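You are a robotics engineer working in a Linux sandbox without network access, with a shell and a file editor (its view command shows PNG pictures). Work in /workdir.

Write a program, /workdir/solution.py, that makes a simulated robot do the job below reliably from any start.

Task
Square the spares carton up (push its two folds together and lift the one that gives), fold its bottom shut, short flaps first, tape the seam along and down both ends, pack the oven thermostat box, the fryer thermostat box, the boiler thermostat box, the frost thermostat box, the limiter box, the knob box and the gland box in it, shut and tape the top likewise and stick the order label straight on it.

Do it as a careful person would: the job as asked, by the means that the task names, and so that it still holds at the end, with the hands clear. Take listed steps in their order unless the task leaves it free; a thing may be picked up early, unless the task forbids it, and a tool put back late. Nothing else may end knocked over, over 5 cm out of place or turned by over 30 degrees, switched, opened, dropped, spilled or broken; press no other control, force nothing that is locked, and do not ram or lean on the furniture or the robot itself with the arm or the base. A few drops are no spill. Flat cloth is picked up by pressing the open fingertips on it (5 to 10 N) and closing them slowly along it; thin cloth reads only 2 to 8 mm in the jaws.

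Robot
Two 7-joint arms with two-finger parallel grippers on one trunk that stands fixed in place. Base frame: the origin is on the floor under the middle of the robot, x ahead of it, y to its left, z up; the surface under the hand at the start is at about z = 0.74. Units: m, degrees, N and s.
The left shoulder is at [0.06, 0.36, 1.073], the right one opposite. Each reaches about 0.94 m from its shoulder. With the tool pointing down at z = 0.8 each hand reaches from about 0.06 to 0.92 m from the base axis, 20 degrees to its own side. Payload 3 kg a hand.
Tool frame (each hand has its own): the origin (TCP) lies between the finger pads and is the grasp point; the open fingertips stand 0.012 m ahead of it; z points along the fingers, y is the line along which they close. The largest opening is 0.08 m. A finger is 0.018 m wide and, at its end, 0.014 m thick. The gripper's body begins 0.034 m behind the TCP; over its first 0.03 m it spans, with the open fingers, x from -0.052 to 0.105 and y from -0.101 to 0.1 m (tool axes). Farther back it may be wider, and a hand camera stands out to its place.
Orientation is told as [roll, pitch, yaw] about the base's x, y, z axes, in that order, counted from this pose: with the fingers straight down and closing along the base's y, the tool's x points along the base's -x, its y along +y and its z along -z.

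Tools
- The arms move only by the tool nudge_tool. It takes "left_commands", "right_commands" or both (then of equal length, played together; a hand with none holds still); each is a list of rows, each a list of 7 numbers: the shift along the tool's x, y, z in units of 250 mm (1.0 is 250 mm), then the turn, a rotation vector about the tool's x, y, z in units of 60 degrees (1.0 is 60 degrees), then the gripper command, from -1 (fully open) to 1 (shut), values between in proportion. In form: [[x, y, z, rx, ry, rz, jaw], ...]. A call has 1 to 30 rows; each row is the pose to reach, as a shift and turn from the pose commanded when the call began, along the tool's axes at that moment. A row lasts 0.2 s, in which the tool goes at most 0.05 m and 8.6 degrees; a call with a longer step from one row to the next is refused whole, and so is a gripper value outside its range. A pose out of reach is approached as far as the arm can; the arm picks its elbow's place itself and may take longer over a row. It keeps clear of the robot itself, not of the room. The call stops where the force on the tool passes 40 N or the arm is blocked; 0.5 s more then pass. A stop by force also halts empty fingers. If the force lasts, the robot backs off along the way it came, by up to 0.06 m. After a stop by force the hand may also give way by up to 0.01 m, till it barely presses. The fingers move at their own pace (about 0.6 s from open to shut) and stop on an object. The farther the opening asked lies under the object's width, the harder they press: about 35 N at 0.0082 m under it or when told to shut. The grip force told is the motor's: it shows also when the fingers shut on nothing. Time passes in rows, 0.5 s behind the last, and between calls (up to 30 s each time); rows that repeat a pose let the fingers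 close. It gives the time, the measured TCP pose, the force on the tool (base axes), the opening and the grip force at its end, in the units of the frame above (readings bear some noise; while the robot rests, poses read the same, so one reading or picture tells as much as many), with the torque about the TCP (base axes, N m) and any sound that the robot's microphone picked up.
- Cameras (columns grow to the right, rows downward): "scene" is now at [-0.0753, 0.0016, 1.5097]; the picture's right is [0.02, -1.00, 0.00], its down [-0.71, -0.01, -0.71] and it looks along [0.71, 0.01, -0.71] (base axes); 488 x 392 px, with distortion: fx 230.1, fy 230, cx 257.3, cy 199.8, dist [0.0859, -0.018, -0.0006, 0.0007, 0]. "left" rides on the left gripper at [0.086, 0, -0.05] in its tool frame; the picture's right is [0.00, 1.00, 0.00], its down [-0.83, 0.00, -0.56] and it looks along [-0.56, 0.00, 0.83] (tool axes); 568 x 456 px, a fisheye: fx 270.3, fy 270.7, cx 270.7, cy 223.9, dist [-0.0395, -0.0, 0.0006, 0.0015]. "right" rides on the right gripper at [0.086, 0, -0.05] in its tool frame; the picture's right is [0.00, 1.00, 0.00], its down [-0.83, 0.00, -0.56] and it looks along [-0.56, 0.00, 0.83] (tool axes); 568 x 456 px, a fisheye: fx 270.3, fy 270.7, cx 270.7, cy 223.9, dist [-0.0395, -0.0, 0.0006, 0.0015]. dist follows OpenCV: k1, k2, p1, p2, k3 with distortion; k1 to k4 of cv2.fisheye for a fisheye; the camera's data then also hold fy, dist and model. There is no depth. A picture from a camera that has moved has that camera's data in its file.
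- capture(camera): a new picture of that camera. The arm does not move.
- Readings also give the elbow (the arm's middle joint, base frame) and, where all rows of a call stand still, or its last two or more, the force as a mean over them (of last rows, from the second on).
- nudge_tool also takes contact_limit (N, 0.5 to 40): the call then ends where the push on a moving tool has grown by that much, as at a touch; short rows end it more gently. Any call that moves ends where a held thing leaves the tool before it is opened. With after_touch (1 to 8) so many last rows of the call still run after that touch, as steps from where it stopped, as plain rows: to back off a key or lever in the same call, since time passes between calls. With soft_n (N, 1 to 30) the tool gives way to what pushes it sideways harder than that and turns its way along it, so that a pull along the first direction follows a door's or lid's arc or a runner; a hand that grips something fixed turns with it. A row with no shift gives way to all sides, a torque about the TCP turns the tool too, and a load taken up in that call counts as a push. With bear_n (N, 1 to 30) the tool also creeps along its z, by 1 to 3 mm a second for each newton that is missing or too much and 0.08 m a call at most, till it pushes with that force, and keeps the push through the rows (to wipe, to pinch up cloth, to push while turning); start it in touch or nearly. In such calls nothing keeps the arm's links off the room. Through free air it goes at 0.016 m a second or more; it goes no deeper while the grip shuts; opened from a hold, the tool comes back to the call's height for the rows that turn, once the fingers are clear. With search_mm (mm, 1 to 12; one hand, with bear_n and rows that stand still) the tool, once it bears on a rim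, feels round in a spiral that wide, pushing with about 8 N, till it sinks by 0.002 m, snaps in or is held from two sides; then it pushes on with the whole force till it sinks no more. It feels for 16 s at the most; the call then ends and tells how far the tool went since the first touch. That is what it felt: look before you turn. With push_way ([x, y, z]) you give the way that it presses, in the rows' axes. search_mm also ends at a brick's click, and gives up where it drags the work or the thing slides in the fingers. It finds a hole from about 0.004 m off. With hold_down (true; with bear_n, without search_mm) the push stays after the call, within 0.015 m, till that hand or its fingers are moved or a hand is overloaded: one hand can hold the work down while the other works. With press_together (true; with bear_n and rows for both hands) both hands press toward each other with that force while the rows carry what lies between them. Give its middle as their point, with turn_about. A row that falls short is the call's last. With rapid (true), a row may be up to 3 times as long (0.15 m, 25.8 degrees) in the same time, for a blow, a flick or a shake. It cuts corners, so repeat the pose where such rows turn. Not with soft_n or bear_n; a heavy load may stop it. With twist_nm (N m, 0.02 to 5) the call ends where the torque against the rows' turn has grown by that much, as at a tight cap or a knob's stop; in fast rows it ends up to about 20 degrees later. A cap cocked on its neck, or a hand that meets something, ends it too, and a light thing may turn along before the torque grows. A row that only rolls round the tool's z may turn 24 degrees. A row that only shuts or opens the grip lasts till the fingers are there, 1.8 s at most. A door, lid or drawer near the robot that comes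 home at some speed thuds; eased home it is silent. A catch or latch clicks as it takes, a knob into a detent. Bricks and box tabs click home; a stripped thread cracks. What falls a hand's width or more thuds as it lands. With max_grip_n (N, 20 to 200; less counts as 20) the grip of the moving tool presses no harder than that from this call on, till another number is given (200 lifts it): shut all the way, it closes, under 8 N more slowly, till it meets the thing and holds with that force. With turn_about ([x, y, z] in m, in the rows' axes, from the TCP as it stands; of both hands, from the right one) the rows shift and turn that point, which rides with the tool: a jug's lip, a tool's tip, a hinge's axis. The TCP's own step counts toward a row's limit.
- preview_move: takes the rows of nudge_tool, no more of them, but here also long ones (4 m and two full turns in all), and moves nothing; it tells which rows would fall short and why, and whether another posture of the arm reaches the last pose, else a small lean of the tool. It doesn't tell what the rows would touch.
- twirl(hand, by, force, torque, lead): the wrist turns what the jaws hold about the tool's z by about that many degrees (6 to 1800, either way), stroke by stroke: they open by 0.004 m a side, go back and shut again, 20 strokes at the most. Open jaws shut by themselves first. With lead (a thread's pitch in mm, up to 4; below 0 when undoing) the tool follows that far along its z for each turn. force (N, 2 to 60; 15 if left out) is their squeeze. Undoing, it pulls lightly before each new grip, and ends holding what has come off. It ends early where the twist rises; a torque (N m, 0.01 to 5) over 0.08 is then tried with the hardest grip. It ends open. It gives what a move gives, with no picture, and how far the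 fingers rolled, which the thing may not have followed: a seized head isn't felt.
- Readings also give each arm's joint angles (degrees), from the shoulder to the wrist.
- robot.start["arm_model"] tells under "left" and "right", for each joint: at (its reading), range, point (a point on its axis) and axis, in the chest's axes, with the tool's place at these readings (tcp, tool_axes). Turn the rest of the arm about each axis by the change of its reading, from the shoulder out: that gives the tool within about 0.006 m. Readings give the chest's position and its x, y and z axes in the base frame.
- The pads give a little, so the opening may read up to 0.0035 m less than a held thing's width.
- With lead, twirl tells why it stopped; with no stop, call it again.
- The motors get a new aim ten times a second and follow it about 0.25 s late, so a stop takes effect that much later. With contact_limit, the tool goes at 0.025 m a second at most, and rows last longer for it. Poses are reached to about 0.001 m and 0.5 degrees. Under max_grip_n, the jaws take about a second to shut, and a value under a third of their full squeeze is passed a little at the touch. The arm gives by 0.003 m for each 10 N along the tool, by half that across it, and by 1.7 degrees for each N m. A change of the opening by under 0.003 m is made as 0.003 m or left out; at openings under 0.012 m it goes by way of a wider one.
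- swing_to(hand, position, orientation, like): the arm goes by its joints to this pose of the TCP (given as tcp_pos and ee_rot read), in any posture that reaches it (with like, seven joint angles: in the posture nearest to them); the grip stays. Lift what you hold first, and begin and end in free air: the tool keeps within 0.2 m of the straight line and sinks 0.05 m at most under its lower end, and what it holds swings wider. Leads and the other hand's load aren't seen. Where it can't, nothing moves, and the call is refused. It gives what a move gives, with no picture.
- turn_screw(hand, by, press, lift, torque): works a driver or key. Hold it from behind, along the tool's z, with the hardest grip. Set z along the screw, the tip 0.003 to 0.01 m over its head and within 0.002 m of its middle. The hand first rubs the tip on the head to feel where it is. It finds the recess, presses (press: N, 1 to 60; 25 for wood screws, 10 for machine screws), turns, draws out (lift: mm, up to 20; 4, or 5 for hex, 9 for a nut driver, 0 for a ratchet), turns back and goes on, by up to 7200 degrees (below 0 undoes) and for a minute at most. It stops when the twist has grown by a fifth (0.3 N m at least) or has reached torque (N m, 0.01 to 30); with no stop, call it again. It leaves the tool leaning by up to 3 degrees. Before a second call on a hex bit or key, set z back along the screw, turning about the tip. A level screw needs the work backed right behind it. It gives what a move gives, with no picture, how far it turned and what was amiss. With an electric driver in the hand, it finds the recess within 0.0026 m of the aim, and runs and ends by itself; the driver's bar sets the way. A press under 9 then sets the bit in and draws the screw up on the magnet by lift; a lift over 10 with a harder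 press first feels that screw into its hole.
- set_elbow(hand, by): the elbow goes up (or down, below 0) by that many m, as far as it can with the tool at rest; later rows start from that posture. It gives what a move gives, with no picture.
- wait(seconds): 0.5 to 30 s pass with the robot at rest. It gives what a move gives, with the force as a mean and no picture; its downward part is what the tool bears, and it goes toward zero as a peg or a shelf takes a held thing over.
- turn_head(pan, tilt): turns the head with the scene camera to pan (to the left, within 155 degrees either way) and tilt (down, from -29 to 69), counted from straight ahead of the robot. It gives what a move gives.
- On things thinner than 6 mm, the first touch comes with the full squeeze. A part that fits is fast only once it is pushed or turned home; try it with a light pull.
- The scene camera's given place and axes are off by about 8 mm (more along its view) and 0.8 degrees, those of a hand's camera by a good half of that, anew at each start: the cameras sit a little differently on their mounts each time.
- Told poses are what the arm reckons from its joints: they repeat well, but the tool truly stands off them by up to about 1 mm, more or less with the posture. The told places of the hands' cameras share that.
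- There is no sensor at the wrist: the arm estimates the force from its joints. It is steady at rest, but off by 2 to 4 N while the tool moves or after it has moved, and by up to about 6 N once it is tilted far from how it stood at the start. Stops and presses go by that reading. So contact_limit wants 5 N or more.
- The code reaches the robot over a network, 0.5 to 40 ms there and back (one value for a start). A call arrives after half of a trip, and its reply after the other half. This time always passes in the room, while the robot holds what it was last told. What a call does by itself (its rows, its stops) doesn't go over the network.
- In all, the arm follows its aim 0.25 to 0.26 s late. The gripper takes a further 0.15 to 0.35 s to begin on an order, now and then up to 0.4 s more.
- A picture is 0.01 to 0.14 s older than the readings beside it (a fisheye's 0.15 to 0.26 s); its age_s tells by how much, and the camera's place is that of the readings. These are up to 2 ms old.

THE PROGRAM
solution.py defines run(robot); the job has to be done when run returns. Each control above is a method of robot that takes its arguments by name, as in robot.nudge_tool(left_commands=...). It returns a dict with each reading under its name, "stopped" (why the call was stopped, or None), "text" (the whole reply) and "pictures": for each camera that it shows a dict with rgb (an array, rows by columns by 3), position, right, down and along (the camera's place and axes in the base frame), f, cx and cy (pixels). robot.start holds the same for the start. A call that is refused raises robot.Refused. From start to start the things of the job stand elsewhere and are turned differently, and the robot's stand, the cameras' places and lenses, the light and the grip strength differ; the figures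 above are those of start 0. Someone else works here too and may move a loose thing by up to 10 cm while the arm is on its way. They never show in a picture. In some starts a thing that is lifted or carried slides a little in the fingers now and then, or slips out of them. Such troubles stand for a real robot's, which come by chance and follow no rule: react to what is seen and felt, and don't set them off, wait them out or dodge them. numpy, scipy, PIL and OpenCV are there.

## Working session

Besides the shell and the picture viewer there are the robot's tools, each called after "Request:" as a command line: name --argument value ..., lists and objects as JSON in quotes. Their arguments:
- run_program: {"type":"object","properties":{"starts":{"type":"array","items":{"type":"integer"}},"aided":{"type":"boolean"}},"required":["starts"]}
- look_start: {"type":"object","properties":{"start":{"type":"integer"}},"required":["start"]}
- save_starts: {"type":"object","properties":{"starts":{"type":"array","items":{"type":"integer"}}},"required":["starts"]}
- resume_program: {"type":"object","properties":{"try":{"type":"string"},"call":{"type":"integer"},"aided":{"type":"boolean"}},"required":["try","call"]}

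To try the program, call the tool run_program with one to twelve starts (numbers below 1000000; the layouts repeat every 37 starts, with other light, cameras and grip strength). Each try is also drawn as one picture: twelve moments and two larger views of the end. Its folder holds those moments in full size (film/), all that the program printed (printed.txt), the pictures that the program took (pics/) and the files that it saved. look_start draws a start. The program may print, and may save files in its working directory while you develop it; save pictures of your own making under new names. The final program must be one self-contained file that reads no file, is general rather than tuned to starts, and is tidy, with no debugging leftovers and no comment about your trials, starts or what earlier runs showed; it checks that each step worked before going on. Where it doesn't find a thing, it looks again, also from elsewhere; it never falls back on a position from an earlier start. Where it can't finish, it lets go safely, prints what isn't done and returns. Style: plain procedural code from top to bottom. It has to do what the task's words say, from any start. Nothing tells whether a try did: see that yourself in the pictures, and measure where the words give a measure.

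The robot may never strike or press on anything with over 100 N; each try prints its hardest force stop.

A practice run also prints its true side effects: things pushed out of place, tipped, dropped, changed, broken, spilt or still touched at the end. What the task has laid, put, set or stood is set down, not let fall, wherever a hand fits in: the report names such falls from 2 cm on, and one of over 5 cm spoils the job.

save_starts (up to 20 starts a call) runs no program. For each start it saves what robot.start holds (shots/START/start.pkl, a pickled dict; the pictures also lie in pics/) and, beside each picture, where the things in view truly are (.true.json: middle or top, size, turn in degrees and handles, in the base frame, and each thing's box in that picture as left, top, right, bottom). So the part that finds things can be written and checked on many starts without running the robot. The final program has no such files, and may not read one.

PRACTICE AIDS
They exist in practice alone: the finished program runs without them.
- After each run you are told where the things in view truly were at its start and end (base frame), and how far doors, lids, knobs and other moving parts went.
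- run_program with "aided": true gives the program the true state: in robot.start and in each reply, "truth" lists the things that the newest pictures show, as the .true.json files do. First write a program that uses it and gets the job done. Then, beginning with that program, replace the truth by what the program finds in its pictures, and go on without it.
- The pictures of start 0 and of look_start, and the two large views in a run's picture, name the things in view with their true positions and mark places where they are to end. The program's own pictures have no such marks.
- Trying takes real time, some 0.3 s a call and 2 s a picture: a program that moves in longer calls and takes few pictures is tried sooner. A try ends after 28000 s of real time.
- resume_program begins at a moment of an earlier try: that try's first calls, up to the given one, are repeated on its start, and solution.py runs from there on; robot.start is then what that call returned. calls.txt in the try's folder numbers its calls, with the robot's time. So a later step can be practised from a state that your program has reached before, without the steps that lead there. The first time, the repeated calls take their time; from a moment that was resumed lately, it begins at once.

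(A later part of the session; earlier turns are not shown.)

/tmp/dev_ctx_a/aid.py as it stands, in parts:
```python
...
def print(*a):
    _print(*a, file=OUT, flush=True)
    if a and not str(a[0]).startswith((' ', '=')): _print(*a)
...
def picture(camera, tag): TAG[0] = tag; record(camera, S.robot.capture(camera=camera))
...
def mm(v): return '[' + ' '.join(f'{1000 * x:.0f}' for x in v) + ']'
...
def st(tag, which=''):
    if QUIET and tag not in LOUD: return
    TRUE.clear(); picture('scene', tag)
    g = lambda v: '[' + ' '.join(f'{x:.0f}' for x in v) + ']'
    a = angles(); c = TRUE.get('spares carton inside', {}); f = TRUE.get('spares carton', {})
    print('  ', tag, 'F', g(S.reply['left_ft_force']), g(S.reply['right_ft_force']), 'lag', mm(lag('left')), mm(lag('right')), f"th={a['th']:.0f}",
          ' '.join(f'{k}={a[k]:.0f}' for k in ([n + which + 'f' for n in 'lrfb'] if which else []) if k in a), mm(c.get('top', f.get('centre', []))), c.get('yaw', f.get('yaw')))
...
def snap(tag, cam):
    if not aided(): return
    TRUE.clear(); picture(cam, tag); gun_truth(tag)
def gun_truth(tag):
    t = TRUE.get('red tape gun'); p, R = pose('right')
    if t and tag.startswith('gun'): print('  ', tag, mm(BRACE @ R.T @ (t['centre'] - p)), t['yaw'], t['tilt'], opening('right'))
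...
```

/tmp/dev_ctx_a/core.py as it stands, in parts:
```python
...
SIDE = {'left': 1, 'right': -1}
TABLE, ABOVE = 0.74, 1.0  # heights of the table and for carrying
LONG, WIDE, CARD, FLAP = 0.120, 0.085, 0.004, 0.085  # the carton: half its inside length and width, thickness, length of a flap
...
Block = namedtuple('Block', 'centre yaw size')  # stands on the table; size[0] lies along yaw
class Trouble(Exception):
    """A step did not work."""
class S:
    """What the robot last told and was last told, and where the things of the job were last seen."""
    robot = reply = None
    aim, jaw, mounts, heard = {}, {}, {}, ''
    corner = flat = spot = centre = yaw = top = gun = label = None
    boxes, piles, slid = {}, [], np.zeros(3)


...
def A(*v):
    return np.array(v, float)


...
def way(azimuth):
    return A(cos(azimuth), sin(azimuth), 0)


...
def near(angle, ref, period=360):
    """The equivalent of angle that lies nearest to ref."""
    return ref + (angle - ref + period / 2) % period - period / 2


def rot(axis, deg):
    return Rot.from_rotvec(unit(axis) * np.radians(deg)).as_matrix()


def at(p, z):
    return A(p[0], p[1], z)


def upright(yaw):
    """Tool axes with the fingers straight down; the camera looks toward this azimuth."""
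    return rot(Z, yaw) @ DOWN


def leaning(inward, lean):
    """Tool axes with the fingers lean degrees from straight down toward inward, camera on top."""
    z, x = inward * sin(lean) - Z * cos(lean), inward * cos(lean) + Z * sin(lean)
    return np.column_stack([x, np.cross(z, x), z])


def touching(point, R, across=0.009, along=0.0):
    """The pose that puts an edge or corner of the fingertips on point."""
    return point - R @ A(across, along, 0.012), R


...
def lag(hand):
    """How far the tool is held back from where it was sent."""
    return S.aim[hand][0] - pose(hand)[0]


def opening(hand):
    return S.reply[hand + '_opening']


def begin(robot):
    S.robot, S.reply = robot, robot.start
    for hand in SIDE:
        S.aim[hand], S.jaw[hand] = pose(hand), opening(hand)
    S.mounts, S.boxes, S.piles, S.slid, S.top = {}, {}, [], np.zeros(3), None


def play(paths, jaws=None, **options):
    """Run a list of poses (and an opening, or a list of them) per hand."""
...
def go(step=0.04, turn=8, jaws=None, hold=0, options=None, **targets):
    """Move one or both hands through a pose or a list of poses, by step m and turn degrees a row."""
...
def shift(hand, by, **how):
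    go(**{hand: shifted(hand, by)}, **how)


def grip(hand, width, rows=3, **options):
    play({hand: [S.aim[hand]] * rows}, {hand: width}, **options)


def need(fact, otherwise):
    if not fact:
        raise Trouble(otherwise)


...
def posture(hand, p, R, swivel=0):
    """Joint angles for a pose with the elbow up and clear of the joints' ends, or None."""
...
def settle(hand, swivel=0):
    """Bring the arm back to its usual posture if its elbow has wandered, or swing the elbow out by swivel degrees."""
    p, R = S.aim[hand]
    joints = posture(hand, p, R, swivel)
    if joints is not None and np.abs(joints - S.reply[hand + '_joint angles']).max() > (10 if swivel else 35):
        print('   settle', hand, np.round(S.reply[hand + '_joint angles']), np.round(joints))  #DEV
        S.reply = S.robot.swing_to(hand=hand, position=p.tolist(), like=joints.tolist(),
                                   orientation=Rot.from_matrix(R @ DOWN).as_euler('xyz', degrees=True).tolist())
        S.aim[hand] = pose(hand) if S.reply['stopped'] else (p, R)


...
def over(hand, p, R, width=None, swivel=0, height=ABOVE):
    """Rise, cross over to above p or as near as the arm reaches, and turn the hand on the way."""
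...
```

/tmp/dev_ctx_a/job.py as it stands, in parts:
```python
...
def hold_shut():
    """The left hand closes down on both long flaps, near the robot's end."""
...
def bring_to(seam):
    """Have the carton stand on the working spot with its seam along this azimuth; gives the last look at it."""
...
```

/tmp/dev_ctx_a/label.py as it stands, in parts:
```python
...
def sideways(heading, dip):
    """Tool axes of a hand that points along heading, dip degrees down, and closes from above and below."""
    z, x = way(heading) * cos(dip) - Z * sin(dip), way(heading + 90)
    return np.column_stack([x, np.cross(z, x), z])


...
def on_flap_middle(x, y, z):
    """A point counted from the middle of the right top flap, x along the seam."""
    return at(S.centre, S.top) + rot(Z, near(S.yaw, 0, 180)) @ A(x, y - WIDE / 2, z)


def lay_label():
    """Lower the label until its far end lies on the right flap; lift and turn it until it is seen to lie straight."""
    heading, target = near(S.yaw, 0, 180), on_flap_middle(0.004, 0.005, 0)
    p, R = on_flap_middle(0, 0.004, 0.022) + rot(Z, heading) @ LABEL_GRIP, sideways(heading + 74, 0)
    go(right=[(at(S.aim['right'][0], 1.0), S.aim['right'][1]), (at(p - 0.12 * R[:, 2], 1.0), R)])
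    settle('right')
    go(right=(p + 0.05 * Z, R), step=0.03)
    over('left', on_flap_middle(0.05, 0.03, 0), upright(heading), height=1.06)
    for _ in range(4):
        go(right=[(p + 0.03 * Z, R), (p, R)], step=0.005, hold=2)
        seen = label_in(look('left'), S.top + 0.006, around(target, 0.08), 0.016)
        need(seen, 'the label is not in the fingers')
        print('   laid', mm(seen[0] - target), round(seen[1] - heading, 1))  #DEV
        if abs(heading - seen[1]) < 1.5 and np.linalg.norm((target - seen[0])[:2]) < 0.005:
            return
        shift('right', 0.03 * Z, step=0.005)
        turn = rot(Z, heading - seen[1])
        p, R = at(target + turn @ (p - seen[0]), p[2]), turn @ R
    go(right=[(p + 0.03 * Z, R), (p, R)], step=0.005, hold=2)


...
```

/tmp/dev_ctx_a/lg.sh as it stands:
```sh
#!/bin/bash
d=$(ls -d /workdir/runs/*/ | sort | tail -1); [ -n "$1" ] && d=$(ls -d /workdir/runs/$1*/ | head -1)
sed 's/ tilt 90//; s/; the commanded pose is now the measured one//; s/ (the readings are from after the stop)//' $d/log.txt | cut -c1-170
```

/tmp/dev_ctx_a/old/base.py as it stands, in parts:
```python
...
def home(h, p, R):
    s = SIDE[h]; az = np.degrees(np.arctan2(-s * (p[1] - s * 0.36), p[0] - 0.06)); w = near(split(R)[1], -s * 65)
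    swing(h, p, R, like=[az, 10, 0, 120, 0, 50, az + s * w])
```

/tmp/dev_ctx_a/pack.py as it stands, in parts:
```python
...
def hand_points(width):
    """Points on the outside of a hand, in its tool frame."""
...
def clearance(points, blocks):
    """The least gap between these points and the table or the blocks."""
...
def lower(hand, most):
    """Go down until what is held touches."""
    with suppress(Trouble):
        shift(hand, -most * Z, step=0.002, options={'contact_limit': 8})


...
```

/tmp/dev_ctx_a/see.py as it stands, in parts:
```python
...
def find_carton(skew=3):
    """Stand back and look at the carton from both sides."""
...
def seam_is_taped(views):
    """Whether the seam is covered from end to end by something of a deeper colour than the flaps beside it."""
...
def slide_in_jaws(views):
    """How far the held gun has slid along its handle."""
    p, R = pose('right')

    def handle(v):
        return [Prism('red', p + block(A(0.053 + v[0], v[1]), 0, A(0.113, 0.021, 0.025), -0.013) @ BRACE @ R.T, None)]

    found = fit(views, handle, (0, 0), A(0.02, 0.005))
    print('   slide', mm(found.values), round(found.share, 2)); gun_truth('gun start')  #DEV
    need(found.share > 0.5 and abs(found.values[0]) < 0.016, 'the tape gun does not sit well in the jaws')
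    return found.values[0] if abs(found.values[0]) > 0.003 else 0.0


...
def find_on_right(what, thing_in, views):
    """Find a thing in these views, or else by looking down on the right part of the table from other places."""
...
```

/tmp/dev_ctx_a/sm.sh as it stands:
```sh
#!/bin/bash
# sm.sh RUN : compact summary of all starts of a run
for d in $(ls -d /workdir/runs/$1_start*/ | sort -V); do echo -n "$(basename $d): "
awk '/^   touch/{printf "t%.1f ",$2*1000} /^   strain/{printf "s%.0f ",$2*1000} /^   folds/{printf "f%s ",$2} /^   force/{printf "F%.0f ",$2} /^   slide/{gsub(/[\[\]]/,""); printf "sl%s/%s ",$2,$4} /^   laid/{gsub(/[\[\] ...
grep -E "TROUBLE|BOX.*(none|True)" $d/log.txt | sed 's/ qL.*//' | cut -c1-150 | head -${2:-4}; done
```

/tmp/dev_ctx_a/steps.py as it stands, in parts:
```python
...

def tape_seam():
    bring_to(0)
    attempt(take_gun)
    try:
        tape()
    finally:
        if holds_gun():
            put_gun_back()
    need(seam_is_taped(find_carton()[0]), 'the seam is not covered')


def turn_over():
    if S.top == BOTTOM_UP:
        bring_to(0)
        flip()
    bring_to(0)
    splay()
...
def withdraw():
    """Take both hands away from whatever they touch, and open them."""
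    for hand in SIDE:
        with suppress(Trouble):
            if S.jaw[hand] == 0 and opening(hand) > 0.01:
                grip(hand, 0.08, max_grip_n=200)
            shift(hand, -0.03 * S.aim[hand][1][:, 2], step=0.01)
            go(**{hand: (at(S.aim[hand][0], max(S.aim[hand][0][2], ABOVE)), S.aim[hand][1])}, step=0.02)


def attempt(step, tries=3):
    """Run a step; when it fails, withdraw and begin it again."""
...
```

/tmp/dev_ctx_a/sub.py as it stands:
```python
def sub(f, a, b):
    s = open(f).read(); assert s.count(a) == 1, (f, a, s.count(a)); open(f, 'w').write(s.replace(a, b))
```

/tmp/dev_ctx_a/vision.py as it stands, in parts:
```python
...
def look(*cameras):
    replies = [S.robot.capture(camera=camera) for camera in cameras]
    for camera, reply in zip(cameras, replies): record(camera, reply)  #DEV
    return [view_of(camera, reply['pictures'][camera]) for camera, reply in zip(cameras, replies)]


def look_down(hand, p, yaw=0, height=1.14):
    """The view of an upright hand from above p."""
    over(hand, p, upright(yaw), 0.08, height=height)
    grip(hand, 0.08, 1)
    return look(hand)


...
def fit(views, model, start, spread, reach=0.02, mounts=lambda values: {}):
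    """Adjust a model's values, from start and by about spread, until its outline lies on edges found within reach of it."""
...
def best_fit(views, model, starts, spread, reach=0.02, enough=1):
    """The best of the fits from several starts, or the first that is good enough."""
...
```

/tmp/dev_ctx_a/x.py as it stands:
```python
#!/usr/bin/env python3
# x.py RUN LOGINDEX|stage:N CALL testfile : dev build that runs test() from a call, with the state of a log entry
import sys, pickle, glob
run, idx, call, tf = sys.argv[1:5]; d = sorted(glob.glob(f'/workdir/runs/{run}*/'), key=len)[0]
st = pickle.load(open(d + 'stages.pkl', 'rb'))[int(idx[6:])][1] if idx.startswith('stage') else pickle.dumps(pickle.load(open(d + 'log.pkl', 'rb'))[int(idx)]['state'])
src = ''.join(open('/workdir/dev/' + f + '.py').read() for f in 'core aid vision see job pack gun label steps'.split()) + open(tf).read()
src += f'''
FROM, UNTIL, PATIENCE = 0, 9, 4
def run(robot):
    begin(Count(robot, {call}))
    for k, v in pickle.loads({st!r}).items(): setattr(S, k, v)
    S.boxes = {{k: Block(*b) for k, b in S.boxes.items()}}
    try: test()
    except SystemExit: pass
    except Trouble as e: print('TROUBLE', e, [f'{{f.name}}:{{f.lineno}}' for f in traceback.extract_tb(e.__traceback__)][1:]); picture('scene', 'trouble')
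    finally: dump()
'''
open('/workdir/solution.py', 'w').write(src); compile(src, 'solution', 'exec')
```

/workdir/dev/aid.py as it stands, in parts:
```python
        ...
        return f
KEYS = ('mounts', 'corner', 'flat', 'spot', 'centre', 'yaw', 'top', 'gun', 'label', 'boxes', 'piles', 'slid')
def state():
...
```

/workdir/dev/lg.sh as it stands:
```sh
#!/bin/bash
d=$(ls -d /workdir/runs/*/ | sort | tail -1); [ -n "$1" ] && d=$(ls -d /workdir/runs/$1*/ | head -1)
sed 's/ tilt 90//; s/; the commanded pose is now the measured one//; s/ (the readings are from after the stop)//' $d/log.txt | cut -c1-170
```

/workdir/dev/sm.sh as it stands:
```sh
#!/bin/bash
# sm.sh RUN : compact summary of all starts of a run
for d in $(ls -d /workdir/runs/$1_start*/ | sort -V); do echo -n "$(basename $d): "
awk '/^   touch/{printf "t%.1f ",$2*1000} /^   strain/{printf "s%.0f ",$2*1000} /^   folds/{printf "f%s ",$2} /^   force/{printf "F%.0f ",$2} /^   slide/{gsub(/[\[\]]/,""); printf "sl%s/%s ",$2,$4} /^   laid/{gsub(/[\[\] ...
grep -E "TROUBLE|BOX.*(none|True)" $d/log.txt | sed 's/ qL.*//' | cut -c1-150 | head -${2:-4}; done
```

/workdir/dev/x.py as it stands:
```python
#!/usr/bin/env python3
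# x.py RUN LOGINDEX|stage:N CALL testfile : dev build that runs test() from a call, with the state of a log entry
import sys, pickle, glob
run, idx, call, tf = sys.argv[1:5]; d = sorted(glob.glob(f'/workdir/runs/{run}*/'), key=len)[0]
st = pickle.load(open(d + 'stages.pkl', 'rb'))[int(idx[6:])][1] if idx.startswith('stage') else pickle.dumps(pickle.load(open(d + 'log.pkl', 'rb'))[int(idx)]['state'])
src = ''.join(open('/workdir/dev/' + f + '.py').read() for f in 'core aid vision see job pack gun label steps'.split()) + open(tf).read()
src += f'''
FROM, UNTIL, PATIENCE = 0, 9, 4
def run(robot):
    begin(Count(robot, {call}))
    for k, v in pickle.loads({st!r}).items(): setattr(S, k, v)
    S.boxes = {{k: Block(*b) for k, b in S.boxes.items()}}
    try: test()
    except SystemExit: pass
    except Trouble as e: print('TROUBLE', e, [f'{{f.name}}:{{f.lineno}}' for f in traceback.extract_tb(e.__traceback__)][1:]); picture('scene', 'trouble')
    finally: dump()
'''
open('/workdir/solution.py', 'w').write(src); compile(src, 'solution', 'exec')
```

```bash
cd /workdir/dev; cat > /tmp/e1.py <<'EOF'
from sub import sub
sub('core.py', """    p, R = S.aim[hand]
    joints = posture(hand, p, R, swivel)
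    if joints is not None and np.abs(joints - S.reply[hand + '_joint angles']).max() > (10 if swivel else 35):
        print('   settle', hand, np.round(S.reply[hand + '_joint angles']), np.round(joints))  #DEV
        S.reply = S.robot.swing_to(hand=hand, position=p.tolist(), like=joints.tolist(),
""", """    (p, R), now = S.aim[hand], A(*S.reply[hand + '_joint angles'])
    joints = posture(hand, p, R, swivel)
    wandered = joints is not None and np.abs(joints - now).max() > (10 if swivel else 35)
    if wandered or (S.jaw[hand] > 0 and np.linalg.norm(lag(hand)) > 0.0015):
        print('   settle', hand, wandered and (np.round(now), np.round(joints)), mm(lag(hand)))  #DEV
        S.reply = S.robot.swing_to(hand=hand, position=p.tolist(), like=(joints if wandered else now).tolist(),
""")
sub('core.py', '''"""Bring the arm back to its usual posture if its elbow has wandered, or swing the elbow out by swivel degrees."""''',
 '''"""Bring the arm back to its usual posture and onto its aim if it has wandered, or swing the elbow out by swivel degrees."""''')
sub('core.py', """    corner = flat = spot = centre = yaw = top = gun = label = None
    boxes, piles, slid = {}, [], np.zeros(3)""", """    corner = flat = spot = centre = yaw = top = gun = home = label = None
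    boxes, piles, armed = {}, [], False""")
sub('core.py', "    S.mounts, S.boxes, S.piles, S.slid, S.top = {}, {}, [], np.zeros(3), None", "    S.mounts, S.boxes, S.piles, S.top, S.home, S.armed = {}, {}, [], None, None, False")
sub('aid.py', "'boxes', 'piles', 'slid')", "'boxes', 'piles', 'home', 'armed')")
sub('see.py', '''    found = fit(views, handle, (0, 0), A(0.02, 0.005))
    print('   slide', mm(found.values), round(found.share, 2)); gun_truth('gun start')  #DEV
    need(found.share > 0.5 and abs(found.values[0]) < 0.016, 'the tape gun does not sit well in the jaws')
    return found.values[0] if abs(found.values[0]) > 0.003 else 0.0
''', '''    found = best_fit(views, handle, [(slide, 0) for slide in (0, -0.03, -0.06)], A(0.02, 0.005), enough=0.7)
    print('   slide', mm(found.values), round(found.share, 2)); gun_truth('gun start')  #DEV
    need(found.share > 0.5, 'the tape gun does not sit well in the jaws')
    return found.values[0]
''')
sub('label.py', "sideways(heading + 74, 0)", "sideways(heading + 73, 0)")
EOF
PYTHONPATH=. python3 /tmp/e1.py
cat > gun.py <<'EOF'


# ---------------------------------------------------------------- the tape gun

ROLLER, ROLLER_R = A(-0.182, -0.035, 0), 0.0125  # the roller's middle, from the grip, and its radius
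BRACE = rot(Y, -19)  # with the hand tilted so, the handle's tail rests under the wrist and the gun cannot tip
TAIL = 0.052  # how far the roller goes down each end of the carton


def pried():
    """By how many degrees the gun's handle has levered the jaws apart."""
    return max(0, (opening('right') - 0.022) / 0.00033)


def holds_gun():
    return S.armed and 0.017 < opening('right') < 0.034


def gun_grip(z):
    return at(S.gun[0], z), upright(S.gun[1]) @ BRACE


def find_gun():
    place, yaw = S.gun
    S.gun = find_on_right('tape gun', gun_in, look_down('right', place + 0.04 * way(yaw), yaw, 0.97))
    return S.gun


def slide_gun(to, heading):
    """Shift the gun along the table by the top of its handle."""
    place, yaw = S.gun
    over('right', place, upright(yaw), 0.05, height=0.95)
    go(right=(at(place, 0.82), upright(yaw)), step=0.03)
    go(right=(at(place, 0.787), upright(yaw)), step=0.01, hold=1, options={'contact_limit': 12})
    grip('right', 0, max_grip_n=200)
    need(0.015 < opening('right') < 0.026, 'the tape gun was not in the jaws')
    go(right=(at(to, 0.787), upright(heading)), step=0.006, turn=3, hold=1)
    grip('right', 0.06)
    shift('right', 0.04 * Z)
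    S.gun = to, heading


def take_gun():
    """Pick the gun up, after sliding it aside if the palm would meet the label feeder."""
    place, yaw = find_gun()
    S.home = S.home or S.gun
    feeder, leftward = Block(S.label[0] + 0.026 * way(S.label[1]), S.label[1], (0.118, 0.12, 0.076)), way(yaw + 90)
    p, R = gun_grip(0.769)
    aside = next((d for d in np.arange(0, 0.06, 0.01) if clearance(hand_points(0.06) @ R.T + p + d * leftward, [feeder]) > 0.006), 0.06)
    print('   aside', aside)  #DEV
    if aside:
        slide_gun(place + aside * leftward, yaw)
    else:
        over('right', place, upright(yaw), 0.06, height=0.95)
    go(right=gun_grip(0.815))
    go(right=gun_grip(0.769), step=0.012, hold=1, options={'contact_limit': 12})
    grip('right', 0, 4, max_grip_n=200)
    S.armed = 0.017 < opening('right') < 0.026
    need(S.armed, 'the tape gun was not in the jaws')
    snap('gun gripped', 'scene'); print('   force', S.reply['right_finger_force'])  #DEV
    go(right=gun_grip(0.95), step=0.02)
    need(holds_gun(), 'the tape gun slipped out')


def put_gun_back():
    """Lay the gun down where it was picked up, and slide it to where it belongs."""
    p, R = S.aim['right']
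    high = max(p[2], S.top + 0.25)
    go(right=[(at(p, high), R), (A(np.clip(p[0], 0.52, 0.7), min(p[1], S.centre[1] - 0.2), high), R)])
    settle('right')
    go(right=[gun_grip(1.02), gun_grip(0.85)])
    go(right=gun_grip(0.79), step=0.012)
    snap('gun back', 'scene')  #DEV
    p, R = gun_grip(0.7695)
    with suppress(Trouble):
        go(right=(p - 0.002 * way(S.gun[1]), R), step=0.005, hold=1)
    grip('right', 0.06)
    S.armed = False
    shift('right', 0.06 * Z)
    place, yaw = find_gun()
    if np.linalg.norm(place - S.home[0]) > 0.015 or abs(yaw - S.home[1]) > 10:
        slide_gun(*S.home)
    S.home = None


def tape():
    """Run the gun up the far end, along the seam and down the near end, and cut the tape there. Tells if the strip stayed whole."""
    centre, top, along = S.centre, S.top, way(near(S.yaw, 0, 180))
    end, leftward, roller = LONG + CARD, np.cross(Z, along), ROLLER.copy()
    wall, now = end + ROLLER_R, A(end + 0.03, 0.03, 3, 0)

    def gun(x, z, slope, sag):
        R = rot(leftward, -slope) @ np.column_stack([Z, along, leftward])
        return at(centre + x * along, top + z) - R @ roller, R @ BRACE @ rot(Z, -sag)

    def roll(*keys, step=0.005, sag=0.0):
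        rows, S.heard = [], ''
        for key in np.column_stack([keys, np.full(len(keys), sag)]):
            count = max(np.linalg.norm(key[:2] - now[:2]) / step, abs(key[2:] - now[2:]).sum() / 5, 1)
            rows.extend(np.linspace(now, key, int(np.ceil(count)) + 1)[1:])
            now[:] = key
        play({'right': [gun(*row) for row in rows + rows[-1:]]})
        print('  ', np.round(now[:2] * 1000), np.round(now[2:]), opening('right'), np.round(1000 * lag('right'), 1), S.heard[7:], '|', *np.round(S.reply['right_joint angles']).astype(int))  #DEV
        return S.heard

    p, R = gun(*now)
    go(right=[(at(S.aim['right'][0], 1.12), S.aim['right'][1]), (p - 0.16 * leftward + 0.03 * Z, R), (p, R)])
    settle('right')
    roll((end + 0.03, -TAIL, 3), step=0.02)
    go(left=(at(centre + 0.08 * along + 0.3 * leftward, top + 0.13), leaning(-leftward, 88)), hold=1)
    slide = slide_in_jaws(look('left'))
    need(abs(slide) < 0.012, 'the tape gun has slid in the jaws')
    roller[0] += slide * (abs(slide) > 0.003)
    hold_shut()
    for press in (0.02, 0.026, 0.032):
        roll((end + 0.03, now[1], 3), (end + 0.03, -TAIL, 3), step=0.02)
        if 'rip' in roll((wall - press, -TAIL, 3), step=0.003) + roll((wall - press, -0.008, 3)):
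            break
    else:
        raise Trouble('the tape did not stick')
    sounds = roll((wall - press, 0.0145, 3), (end - 0.012, 0.007, 10))
    for _ in range(3):
        slack = 0.005 + lag('right')[2]
        if abs(slack) > 0.0015:
            roller[0] += slack
            sounds += roll((now[0] - 0.002, 0.007, 10))
    sounds += roll((end - 0.07, 0.007, 10))

    R = leaning(-leftward, 58)
    stand = touching(at(centre - 0.035 * along + 0.056 * leftward, top), R, -0.009)[0]
    shift('left', 0.04 * Z, step=0.01)
    go(left=[(at(centre - 0.115 * along + 0.17 * leftward, top + 0.1), S.aim['left'][1]), (stand + 0.05 * Z, R)], jaws={'left': 0.08})
    go(left=(stand - 0.013 * Z, R), step=0.008, hold=1)
    sounds += roll((0.008 - end, 0.007, 10), step=0.012)
    whole = 'rip' in S.heard

    sounds += roll((-end - 0.005, 0.0155, 10), (-end - 0.018, 0.0135, 10), (-end - 0.018, 0.0095, 50), (-end - 0.018, 0.001, 96), step=0.01)
    sag = pried()
    roll((-end - 0.018, -0.0065, 96), step=0.004, sag=sag)
    free = lag('right')
    for touch in np.arange(-0.001, 0.02, 0.0015) - wall:
        sounds += roll((touch, -0.0065, 96), step=0.004, sag=sag)
        if (lag('right') - free) @ along > 0.0006:
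            break
    sounds += roll((touch, -0.035, 96), sag=sag)
    whole &= 'rip' in S.heard and 'snap' not in sounds
    sounds = roll((touch, 0.003 - TAIL, 96), sag=sag)
    sag = pried()
    sounds += roll((touch - 0.001, 0.001 - TAIL, 62), sag=sag)
    for slope, deeper in ((48, 0), (44, 0), (40, 0), (37, 0), (35, 0.002), (33, 0.005), (33, 0.009)):
        sounds += roll((touch - 0.001 + deeper, now[1] - 0.0006, slope), sag=sag)
        if slope <= 40 and sounds.rfind('snap') > sounds.rfind('rip'):
            break
    need('snap' in sounds or not whole, 'the tape was not cut')
    roll((-end - 0.06, now[1], slope), step=0.008, sag=sag)
    roll((-end - 0.045, 0.03, 8), step=0.02)
    shift('left', 0.05 * Z, step=0.01)
    st('taped', 'bt'[S.top < 0.9]); print('   whole', whole)  #DEV
    return whole
EOF
cat > /tmp/e2.py <<'EOF'
from sub import sub
sub('steps.py', '''def tape_seam():
    bring_to(0)
    attempt(take_gun)
    try:
        tape()
    finally:
        if holds_gun():
            put_gun_back()
    need(seam_is_taped(find_carton()[0]), 'the seam is not covered')
''', '''def tape_seam():
    """A strip that broke or does not cover the seam is taped over."""
    if holds_gun():
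        put_gun_back()
    for again in (False, True):
        bring_to(0)
        attempt(take_gun)
        try:
            whole = tape()
        finally:
            if holds_gun():
                put_gun_back()
        if (whole or again) and seam_is_taped(find_carton()[0]):
            return
    raise Trouble('the seam is not covered')
''')
sub('steps.py', '''    """Take both hands away from whatever they touch, and open them."""
    for hand in SIDE:
        with suppress(Trouble):
            if S.jaw[hand] == 0 and opening(hand) > 0.01:
                grip(hand, 0.08, max_grip_n=200)
            shift(hand, -0.03 * S.aim[hand][1][:, 2], step=0.01)
            go(**{hand: (at(S.aim[hand][0], max(S.aim[hand][0][2], ABOVE)), S.aim[hand][1])}, step=0.02)
''', '''    """Set down what the hands hold, except for the tape gun, and take them away from whatever they touch."""
    S.armed = holds_gun()
    for hand in SIDE:
        with suppress(Trouble):
            if S.jaw[hand] == 0 and opening(hand) > 0.01 and not (hand == 'right' and S.armed):
                lower(hand, S.aim[hand][0][2] - TABLE)
                grip(hand, 0.08, max_grip_n=200)
            shift(hand, -0.03 * S.aim[hand][1][:, 2], step=0.01)
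            go(**{hand: (at(S.aim[hand][0], max(S.aim[hand][0][2], ABOVE)), S.aim[hand][1])}, step=0.02)
        with suppress(S.robot.Refused):
            settle(hand)
''')
EOF
PYTHONPATH=. python3 /tmp/e2.py; grep -n -B3 -A12 TROUBLE ../runs/098_start13/log.txt | cut -c1-170 | tail -30; python3 lv.py 098_start13 1 3 list | tr ' ' '\n' | tail -22 | tr '\n' ' '
```

```text
161-   label [638 -47] -0.4 0.86 err [0 -1] -1.4
162-   laid [-0 0 -845] -0.4
163-put_label_on: stopped in row 3 (left hand): the force on the tool passed its limit at 40 N (the readings are from after the stop); the commanded pose is now the measu
164:   TROUBLE call 485 t 961 ['put_label_on:1540', 'let_label_go:1415', 'go:162'] qL[24 42 8 93 29 37 98] qR[-13 36 25 125 108 68 -75]
165-   carton [-0 -0] 0.2 sk-0 0.98 err [-0 -0] 0.2
166-   label [638 -52] 2.0 1.00 err [0 0] 0.0
167-   carton [-0 0] -0.0 sk0 0.98 err [-0 0] -0.0
168-   label [638 -51] 2.0 1.00 err [0 1] -0.0
169-The label lies 2.0 degrees off the seam.
170-   FINAL label [3 -42 845] 2.0 0 troubles 1 t 1022 calls 512
171-The carton is packed, taped and labelled.
95:s/taped 96:s/gun back 97:l/find_carton 98:r/find_carton 99:l/find_carton 100:r/find_carton 101:l/label_on_carton 102:l/find_carton 103:r/find_carton 104:r/take_label 105:l/lay_label 106:l/lay_label 107:s/trouble 108:l/find_carton 109:r/find_carton 110:l/label_on_carton 111:l/find_carton 112:r/find_carton 113:l/label_on_carton 114:s/final 115:l/final 
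```

```bash
cd /workdir/dev; sed -n 478,487p ../runs/098_start13/calls.txt; sed -n 1413,1416p ../runs/098_start13/solution.py 2>/dev/null; ls ../runs/098_start13 | head -20; sed -n 155,162p ../runs/098_start13/log.txt; python3 lv.py 098_start13 1.3 2 106,107,110,115
```

```text
478 948.4 s capture
479 950.3 s nudge_tool
480 952.8 s nudge_tool
481 952.9 s capture
482 957.0 s nudge_tool
483 958.3 s nudge_tool
484 960.1 s nudge_tool
485 961.0 s nudge_tool
486 961.0 s capture
487 962.2 s nudge_tool
    go(left=thumb(-0.003), step=0.005, hold=1)
    lb('pressed')  #DEV
    go(right=(p + 0.006 * Z, R), jaws={'right': 0.02}, hold=3)
    lb('open')  #DEV
calls.txt
film
film.png
log.pkl
log.txt
pics
printed.txt
solution.py
stages.pkl
== 8 stick the label on call 456 t 901
   carton [-0 -0] -0.0 sk-0 0.98 err [-1 1] -0.0
   carton [-1 0] 0.0 sk-0 0.99 err [-1 1] 0.0
   label [787 -530] -6.6 0.98 err [1 1] 0.4
   label [633 -50] -0.6 0.87 err [0 -1] -1.6
   laid [-5 -2 -845] -0.6
   label [638 -47] -0.4 0.86 err [0 -1] -1.4
   laid [-0 0 -845] -0.4
/workdir/runs/098_start13/ (1186, 1476, 3)
```

View /workdir/view/a.png

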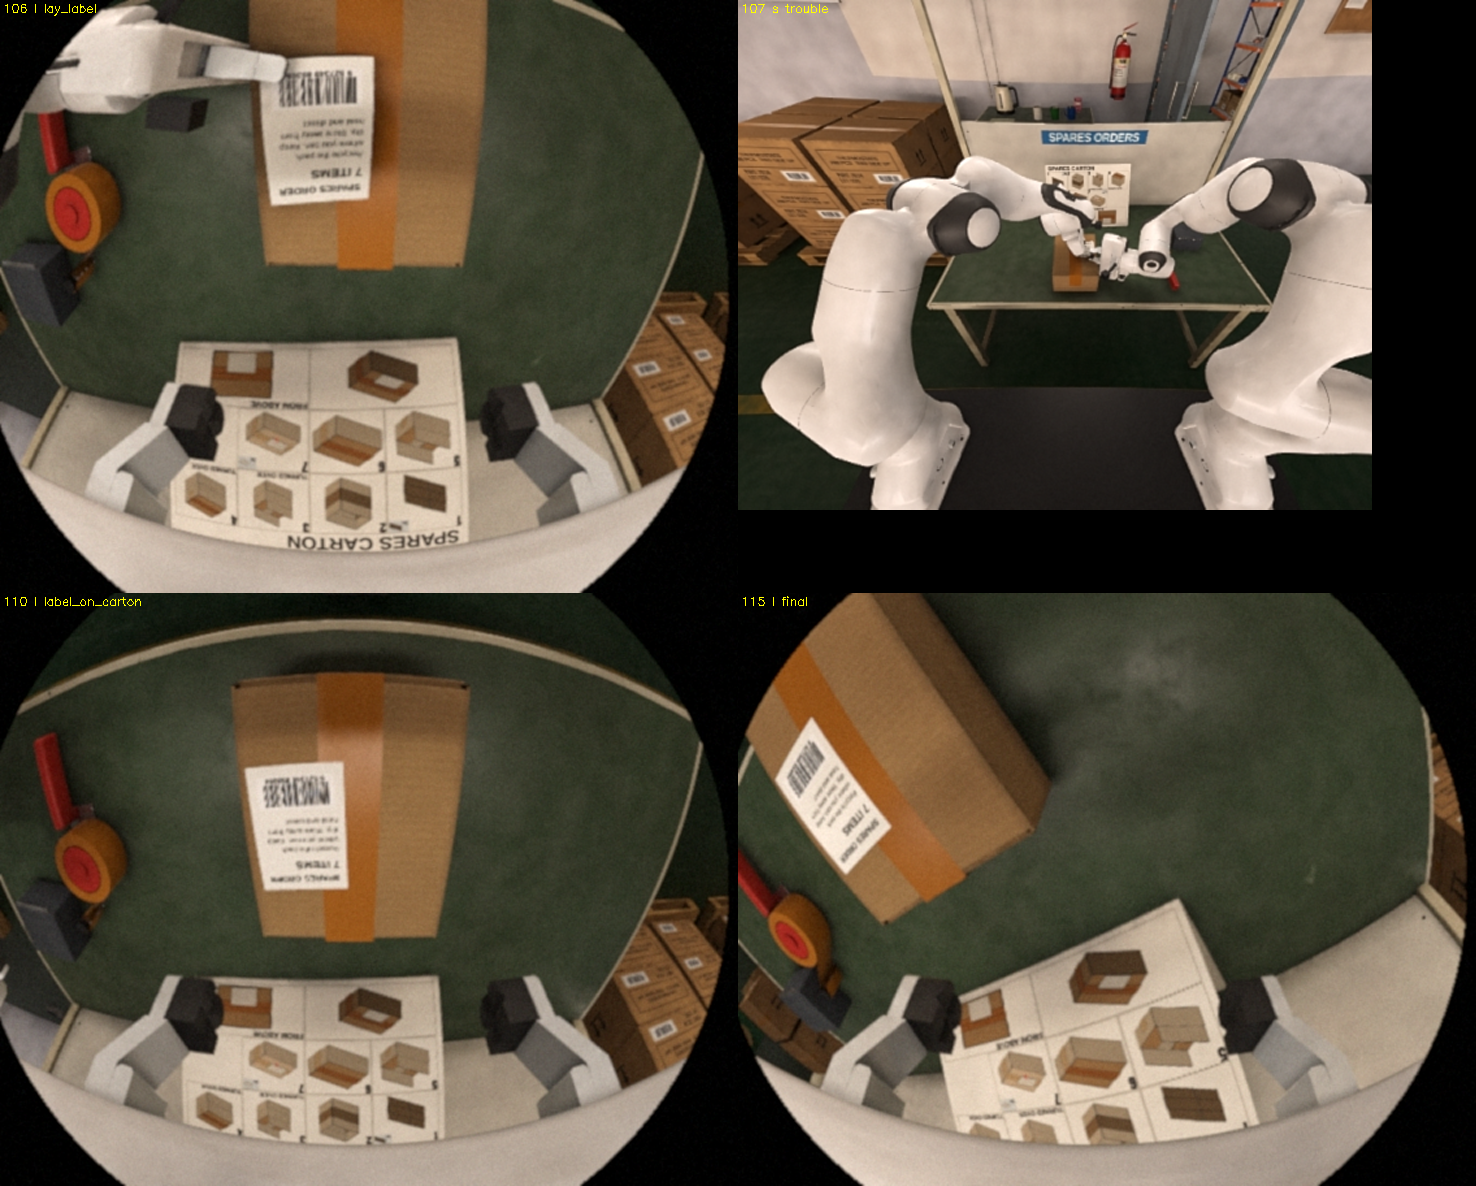

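```bash
cd /workdir/dev; cat > t2.py <<'EOF'
def F(tag): print('   ', tag, np.round(S.reply['left_ft_force']), np.round(S.reply['left_ft_torque'], 1), np.round(S.reply['right_ft_force']), mm(lag('left')), mm(lag('right')), opening('right'))
def test():
    S.jaw['right'] = 0
    (p, R), heading = S.aim['right'], near(S.yaw, 0, 180)
    P = leaning(way(heading - 90), 25)
    def thumb(z): return touching(on_flap_middle(0.03, 0.013, z), P, -0.009)
    go(left=[(on_flap_middle(0.03, 0.1, 0.2), S.aim['left'][1]), thumb(0.1)], jaws={'left': 0.025})
    settle('left')
    go(left=thumb(0.02), step=0.02); F('above')
    for z in (0.008, 0.003, 0, -0.003):
        go(left=thumb(z), step=0.005, hold=1); F(z)
    picture('left', 'pressed'); picture('right', 'pressed'); picture('scene', 'pressed')
    go(right=(p + 0.006 * Z, R), hold=1); F('up')
    for w in (0.013, 0.016, 0.02):
        grip('right', w); F(w)
    picture('right', 'open')
EOF
./x.py 098_start13 106 481 t2.py
```

```text
(no output)
```

Request:
resume_program --try "098_start13" --call 481

```text
start 13: the program ran to its end; ended at 969 s after 14 calls; force stops 0; side effects: sp label is still touched; sp carton back top is still touched; picture: runs/104_start13/film.png
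truly, at the start (base frame, m): spares carton middle [0.62, 0.01, 0.742], turned -55.0 degrees; oven thermostat box middle [0.526, 0.451, 0.76], turned 19.0 degrees; spares carton inside top [0.584, -0.015, 0.828], turned -55.0 degrees; fryer thermostat box middle [0.893, 0.214, 0.76], turned 37.0 degrees; boiler thermostat box middle [0.518, 0.224, 0.76], turned 70.0 degrees; frost thermostat box middle [0.622, 0.343, 0.76], turned 137.0 degrees; limiter box middle [0.723, 0.247, 0.758], turned -6.0 degrees; knob box middle [0.728, 0.369, 0.761], turned 6.0 degrees; gland box middle [0.759, 0.48, 0.755], turned 145.0 degrees; order label middle [0.786, -0.531, 0.815], turned -97.0 degrees; spares carton back bottom flap middle [0.64, -0.183, 0.752], turned to 0.0 degrees (shut 90.0, open 0.0); spares carton back wall middle [0.717, -0.129, 0.752], turned to 178.0 degrees (shut 90.0, open 0.0); spares carton front bottom flap middle [0.543, -0.043, 0.742], turned to 0.0 degrees (shut 90.0, open 0.0); spares carton back top flap middle [0.794, -0.076, 0.752], turned to 0.0 degrees (shut 90.0, open 0.0); red tape gun middle [0.67, -0.384, 0.769], turned 2.0 degrees; spares carton left bottom flap middle [0.527, -0.012, 0.749], turned to 0.0 degrees (shut 90.0, open 0.0)
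truly, at the end (base frame, m): spares carton middle [0.635, 0.077, 0.792], turned 0.0 degrees; fryer thermostat box middle [0.567, -0.056, 0.767], turned 0.0 degrees; order label middle [0.644, -0.051, 0.86], turned -87.0 degrees; spares carton back top flap middle [0.635, -0.054, 0.843], turned to 90.2 degrees (shut 90.0, open 0.0); spares carton right top flap middle [0.714, -0.01, 0.839], turned to 89.9 degrees (shut 90.0, open 0.0); spares carton front top flap middle [0.635, 0.034, 0.843], turned to 90.2 degrees (shut 90.0, open 0.0); spares carton left top flap middle [0.557, -0.01, 0.839], turned to 89.9 degrees (shut 90.0, open 0.0); spares carton back wall middle [0.635, -0.097, 0.792], turned to 90.1 degrees (shut 90.0, open 0.0); spares carton right wall middle [0.757, -0.01, 0.792], turned to 89.9 degrees (shut 90.0, open 0.0); spares carton left wall middle [0.513, -0.01, 0.792], turned to 89.9 degrees (shut 90.0, open 0.0); red tape gun middle [0.667, -0.384, 0.769], turned 2.0 degrees; carton leaflet middle [1.036, -0.076, 0.873], turned -88.0 degrees
truly, parts that move: spares carton back bottom flap turns from 90 (shut) to 0 (open) degrees: 0 at the start, 0 to 90.3 on the way, 90 at the end; spares carton back wall turns from 90 (shut) to 0 (open) degrees: 178 at the start, 45 to 178 on the way, 90.1 at the end; spares carton front bottom flap turns from 90 (shut) to 0 (open) degrees: 0 at the start, 0 to 90.3 on the way, 90 at the end; spares carton back top flap turns from 90 (shut) to 0 (open) degrees: 0 at the start, -25 to 90.3 on the way, 90.2 at the end; spares carton left bottom flap turns from 90 (shut) to 0 (open) degrees: 0 at the start, 0 to 99.3 on the way, 89.7 at the end; spares carton left wall turns from 90 (shut) to 0 (open) degrees: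 2 at the start, 2 to 135 on the way, 89.9 at the end; spares carton left top flap turns from 90 (shut) to 0 (open) degrees: 0 at the start, 0 to 99.5 on the way, 89.9 at the end; spares carton front top flap turns from 90 (shut) to 0 (open) degrees: 0 at the start, -24.8 to 90.3 on the way, 90.2 at the end
```

```bash
cd /workdir/dev; ./lg.sh | cut -c1-150; python3 lv.py 104 1.2 2 0,1,2,3
```

```text
    above [-1. -3.  0.] [ 0.2 -0.5  0. ] [-1. -7. 11.] [-1 0 0] [0 0 0] 0.0005
    0.008 [ 1. -2.  2.] [ 0.2 -0.2  0.1] [-1. -7. 12.] [-1 0 -0] [0 0 0] 0.0005
    0.003 [-1. -2.  7.] [ 0.1 -0.2  0.2] [-1. -7. 11.] [-1 1 -4] [0 0 0] 0.0005
    0 [-2. -3. 12.] [ 0.1 -0.1  0.2] [-0. -7. 11.] [-1 1 -7] [0 -0 0] 0.0005
    -0.003 [-3. -2. 16.] [0.1 0.  0.2] [-0. -7. 11.] [-1 1 -9] [-0 -0 0] 0.0005
    up [-4. -2. 16.] [0.1 0.1 0.1] [ 3. -4. -7.] [-1 1 -9] [0 0 6] 0.0005
    0.013 [-1. -1.  6.] [ 0.3 -0.2  0.2] [-1. -8. 12.] [-1 -0 -3] [0 1 2] 0.012
    0.016 [-2. -1.  6.] [ 0.2 -0.2  0.2] [ 1. -6.  3.] [-1 -0 -3] [1 1 -0] 0.016
    0.02 [-1. -1.  6.] [ 0.3 -0.2  0.2] [-1. -8.  7.] [-1 -0 -3] [0 1 -1] 0.0192
/workdir/runs/104_start13/ (1094, 1364, 3)
```

View /workdir/view/a.png

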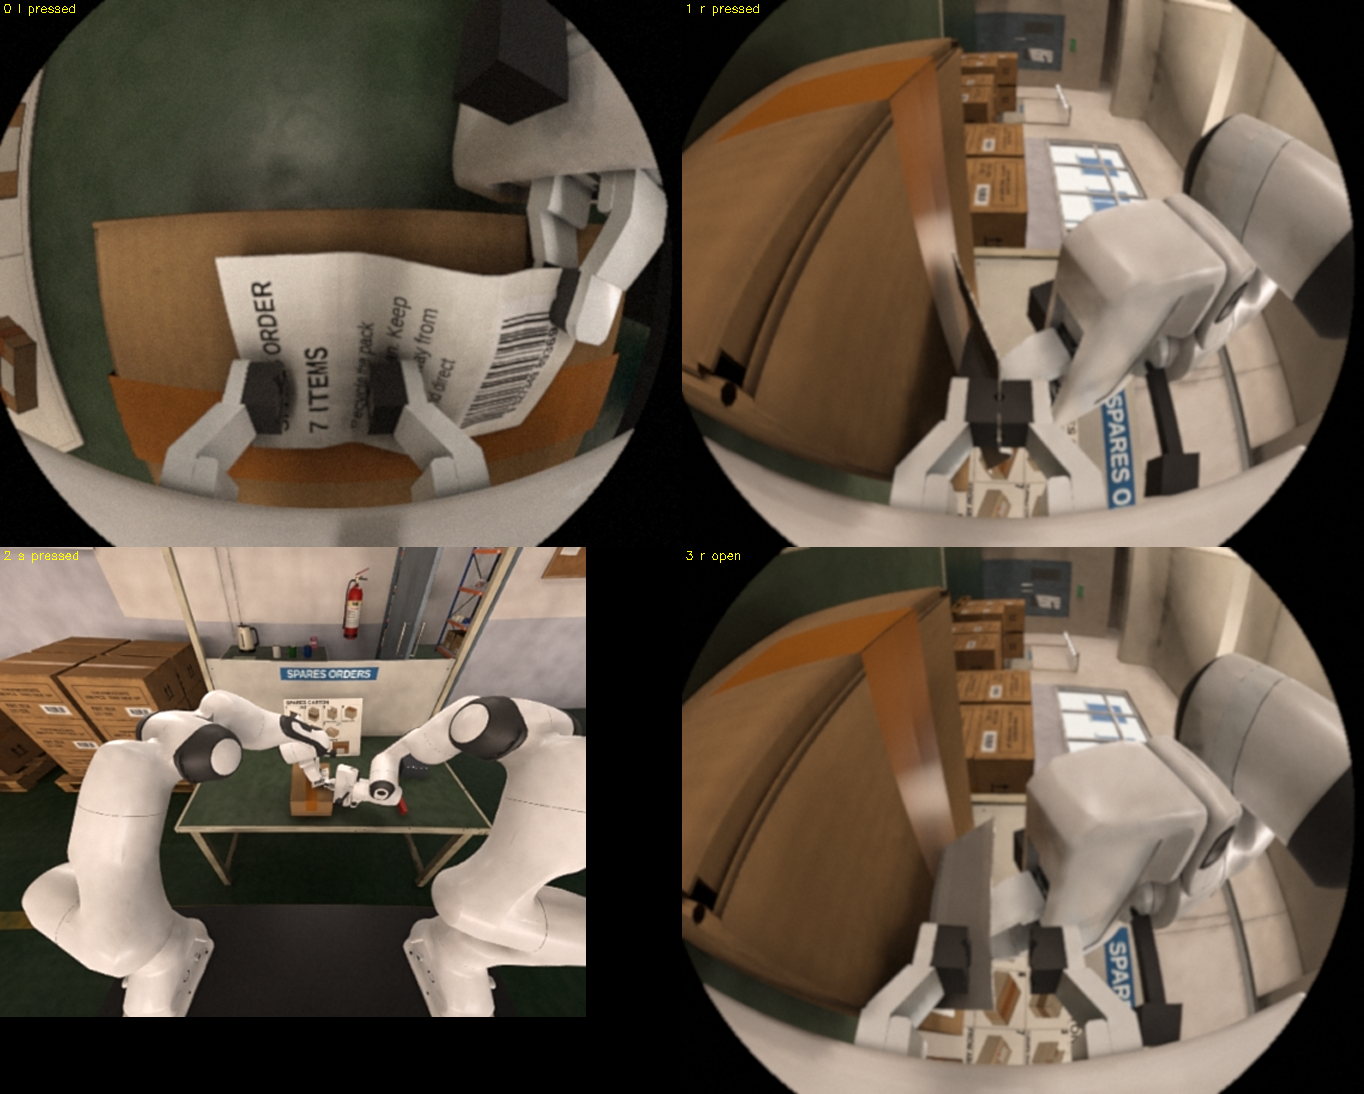

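```bash
cd /workdir/dev; ./sm.sh 098 6; grep -n -E "folds|touch|strain|BOX|TROUBLE|move|cameras|flat" ../runs/098_start11/log.txt | cut -c1-150 | head -40
```

```text
098_start6: c0.91 f0.6 t7.4 s9 F20 sl1/0.9 F20 sl1/0.92 laid-6,-2,-0.3 laid0,-0,0.2  [4 -43 845] 2.0 0 troubles 0 t 979 calls 491
098_start7: c0.95 f0.59 t6.1 s7 F35 sl1/0.75 F35 sl-2/0.73 laid-4,-2,-0.2  [-1 -43 845] 3.0 0 troubles 0 t 947 calls 481
098_start9: c0.97 f0.64 t7.8 s8 F21 sl-1/0.86 
   TROUBLE call 178 t 407 ['tape_seam:1506', 'put_gun_back:1272', 'go:162']
   TROUBLE call 184 t 413 ['tape_seam:1500', 'bring_to:978', 'find_carton:597', 'stand_back:263', 'both:167', 'go:162']
   TROUBLE call 189 t 417 ['tape_seam:1500', 'bring_to:978', 'find_carton:597', 'stand_back:263', 'both:167', 'go:162']
098_start11: c0.91 f0.42 t6.9 s-1 f0.56 t7.3 s8 F33 sl-2/0.79 F33 sl1/0.71 laid-7,-1,0.2 laid-0,-0,-0.3  [4 -42 845] 3.0 0 troubles 1 t 1092 calls 554
   BOX fryer thermostat none
   TROUBLE call 111 t 211 ['square_carton:1477']
   BOX fryer thermostat none
   BOX fryer thermostat none
098_start12: c0.97 f0.53 t6.2 s7 aside0.02 F31 sl-0/0.69 aside0.02 F31 sl-1/0.78 F31 sl-1/0.88 laid-5,-4,-0.6 laid-0,-0,-0.1  [5 -41 845] 2.0 0 troubles 1 t 1215 calls 615
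   TROUBLE call 492 t 956 ['tape_seam:1503']
098_start13: c0.97 f0.62 t6.5 s7 F44 sl1/0.58 F44 sl0/0.85 laid-5,-2,-0.6 laid-0,0,-0.4  [3 -42 845] 2.0 0 troubles 1 t 1022 calls 512
   TROUBLE call 485 t 961 ['put_label_on:1540', 'let_label_go:1415', 'go:162']
098_start15: c0.93 f0.58 t6.8 s8 F32 sl4/0.79 F32 sl1/0.81 laid-6,-2,0.1 laid-1,-0,-0.1  [3 -45 845] 2.0 0 troubles 0 t 1028 calls 510
098_start16: c0.91 f0.51 t6.7 s8 F24 sl3/0.83 F24 sl1/0.81 laid-4,-0,-0.1  [-2 -42 845] 2.0 0 troubles 0 t 960 calls 486
098_start24: c0.96 f0.61 t8.1 s8 F34 sl1/0.75 F34 sl1/0.62 F34 sl1/0.71 
   TROUBLE call 194 t 395 []
   TROUBLE call 233 t 476 ['tape_seam:1503']
   TROUBLE call 292 t 597 []
098_start35: c0.99 f0.53 t7.1 s8 F29 sl1/0.75 F29 sl1/0.77 laid-2,1,-0.2  [-2 -42 845] 2.0 0 troubles 0 t 1031 calls 514
4:   cameras 0.91 [1 2 -5 -7 -8 -7] [-5 -1 -2 1 -6 -0] [3 -3 -0 12 8 -5]
5:   flat [635 -64] -89.8 err [-0 1] 0.2
10:   BOX fryer thermostat none
11:   BOX limiter 0.54 [875 256] err [-29 9] -1 False 0 11
12:   BOX fryer thermostat 0.51 [678 191] err [-0 -0] 1 False 0 12
13:   BOX limiter 0.57 [886 254] err [-18 7] -1 False 0 12
14:   BOX fryer thermostat 0.51 [678 191] err [-0 -0] 1 False 0 13
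15:   BOX limiter 0.57 [886 254] err [-18 7] -1 False 0 13
16:   BOX fryer thermostat 0.51 [678 191] err [-0 -0] 1 False 0 14
17:   BOX limiter 0.68 [884 272] err [-20 25] -3 False 0 14
18:   move fryer thermostat (('left', -90, 0, 0, 0.018, 0), '[600 280 0]', 0)
20:   move gland (('left', 180, 15, 0, 0.018, 0), '[640 480 0]', -270)
22:   move limiter (('left', 0, -15, 0, 0.018, 0.011), '[800 480 0]', -90)
23:   move limiter (('left', 0, -28, 0, 0.018, 0), '[800 480 0]', -90)
24:   BOX limiter 0.56 [903 246] err [-1 -1] -1 False 0 18
26:   folds 0.42 [-0 4] 0.2
27:   touch 0.0069
28:   strain -0.0011
32:   TROUBLE call 111 t 211 ['square_carton:1477'] qL[  6  28  17 113  83  51 -134] qR[  2  22  7 119  74  60 -135]
34:   flat [632 -48] -89.7 err [-2 1] 0.3
35:   BOX fryer thermostat none
36:   folds 0.56 [1 4] 0.1
37:   touch 0.0073
38:   strain 0.0085
98:   BOX fryer thermostat none
99:   BOX limiter 0.75 [741 -64] err [-59 -545] -90 False 0 62
```

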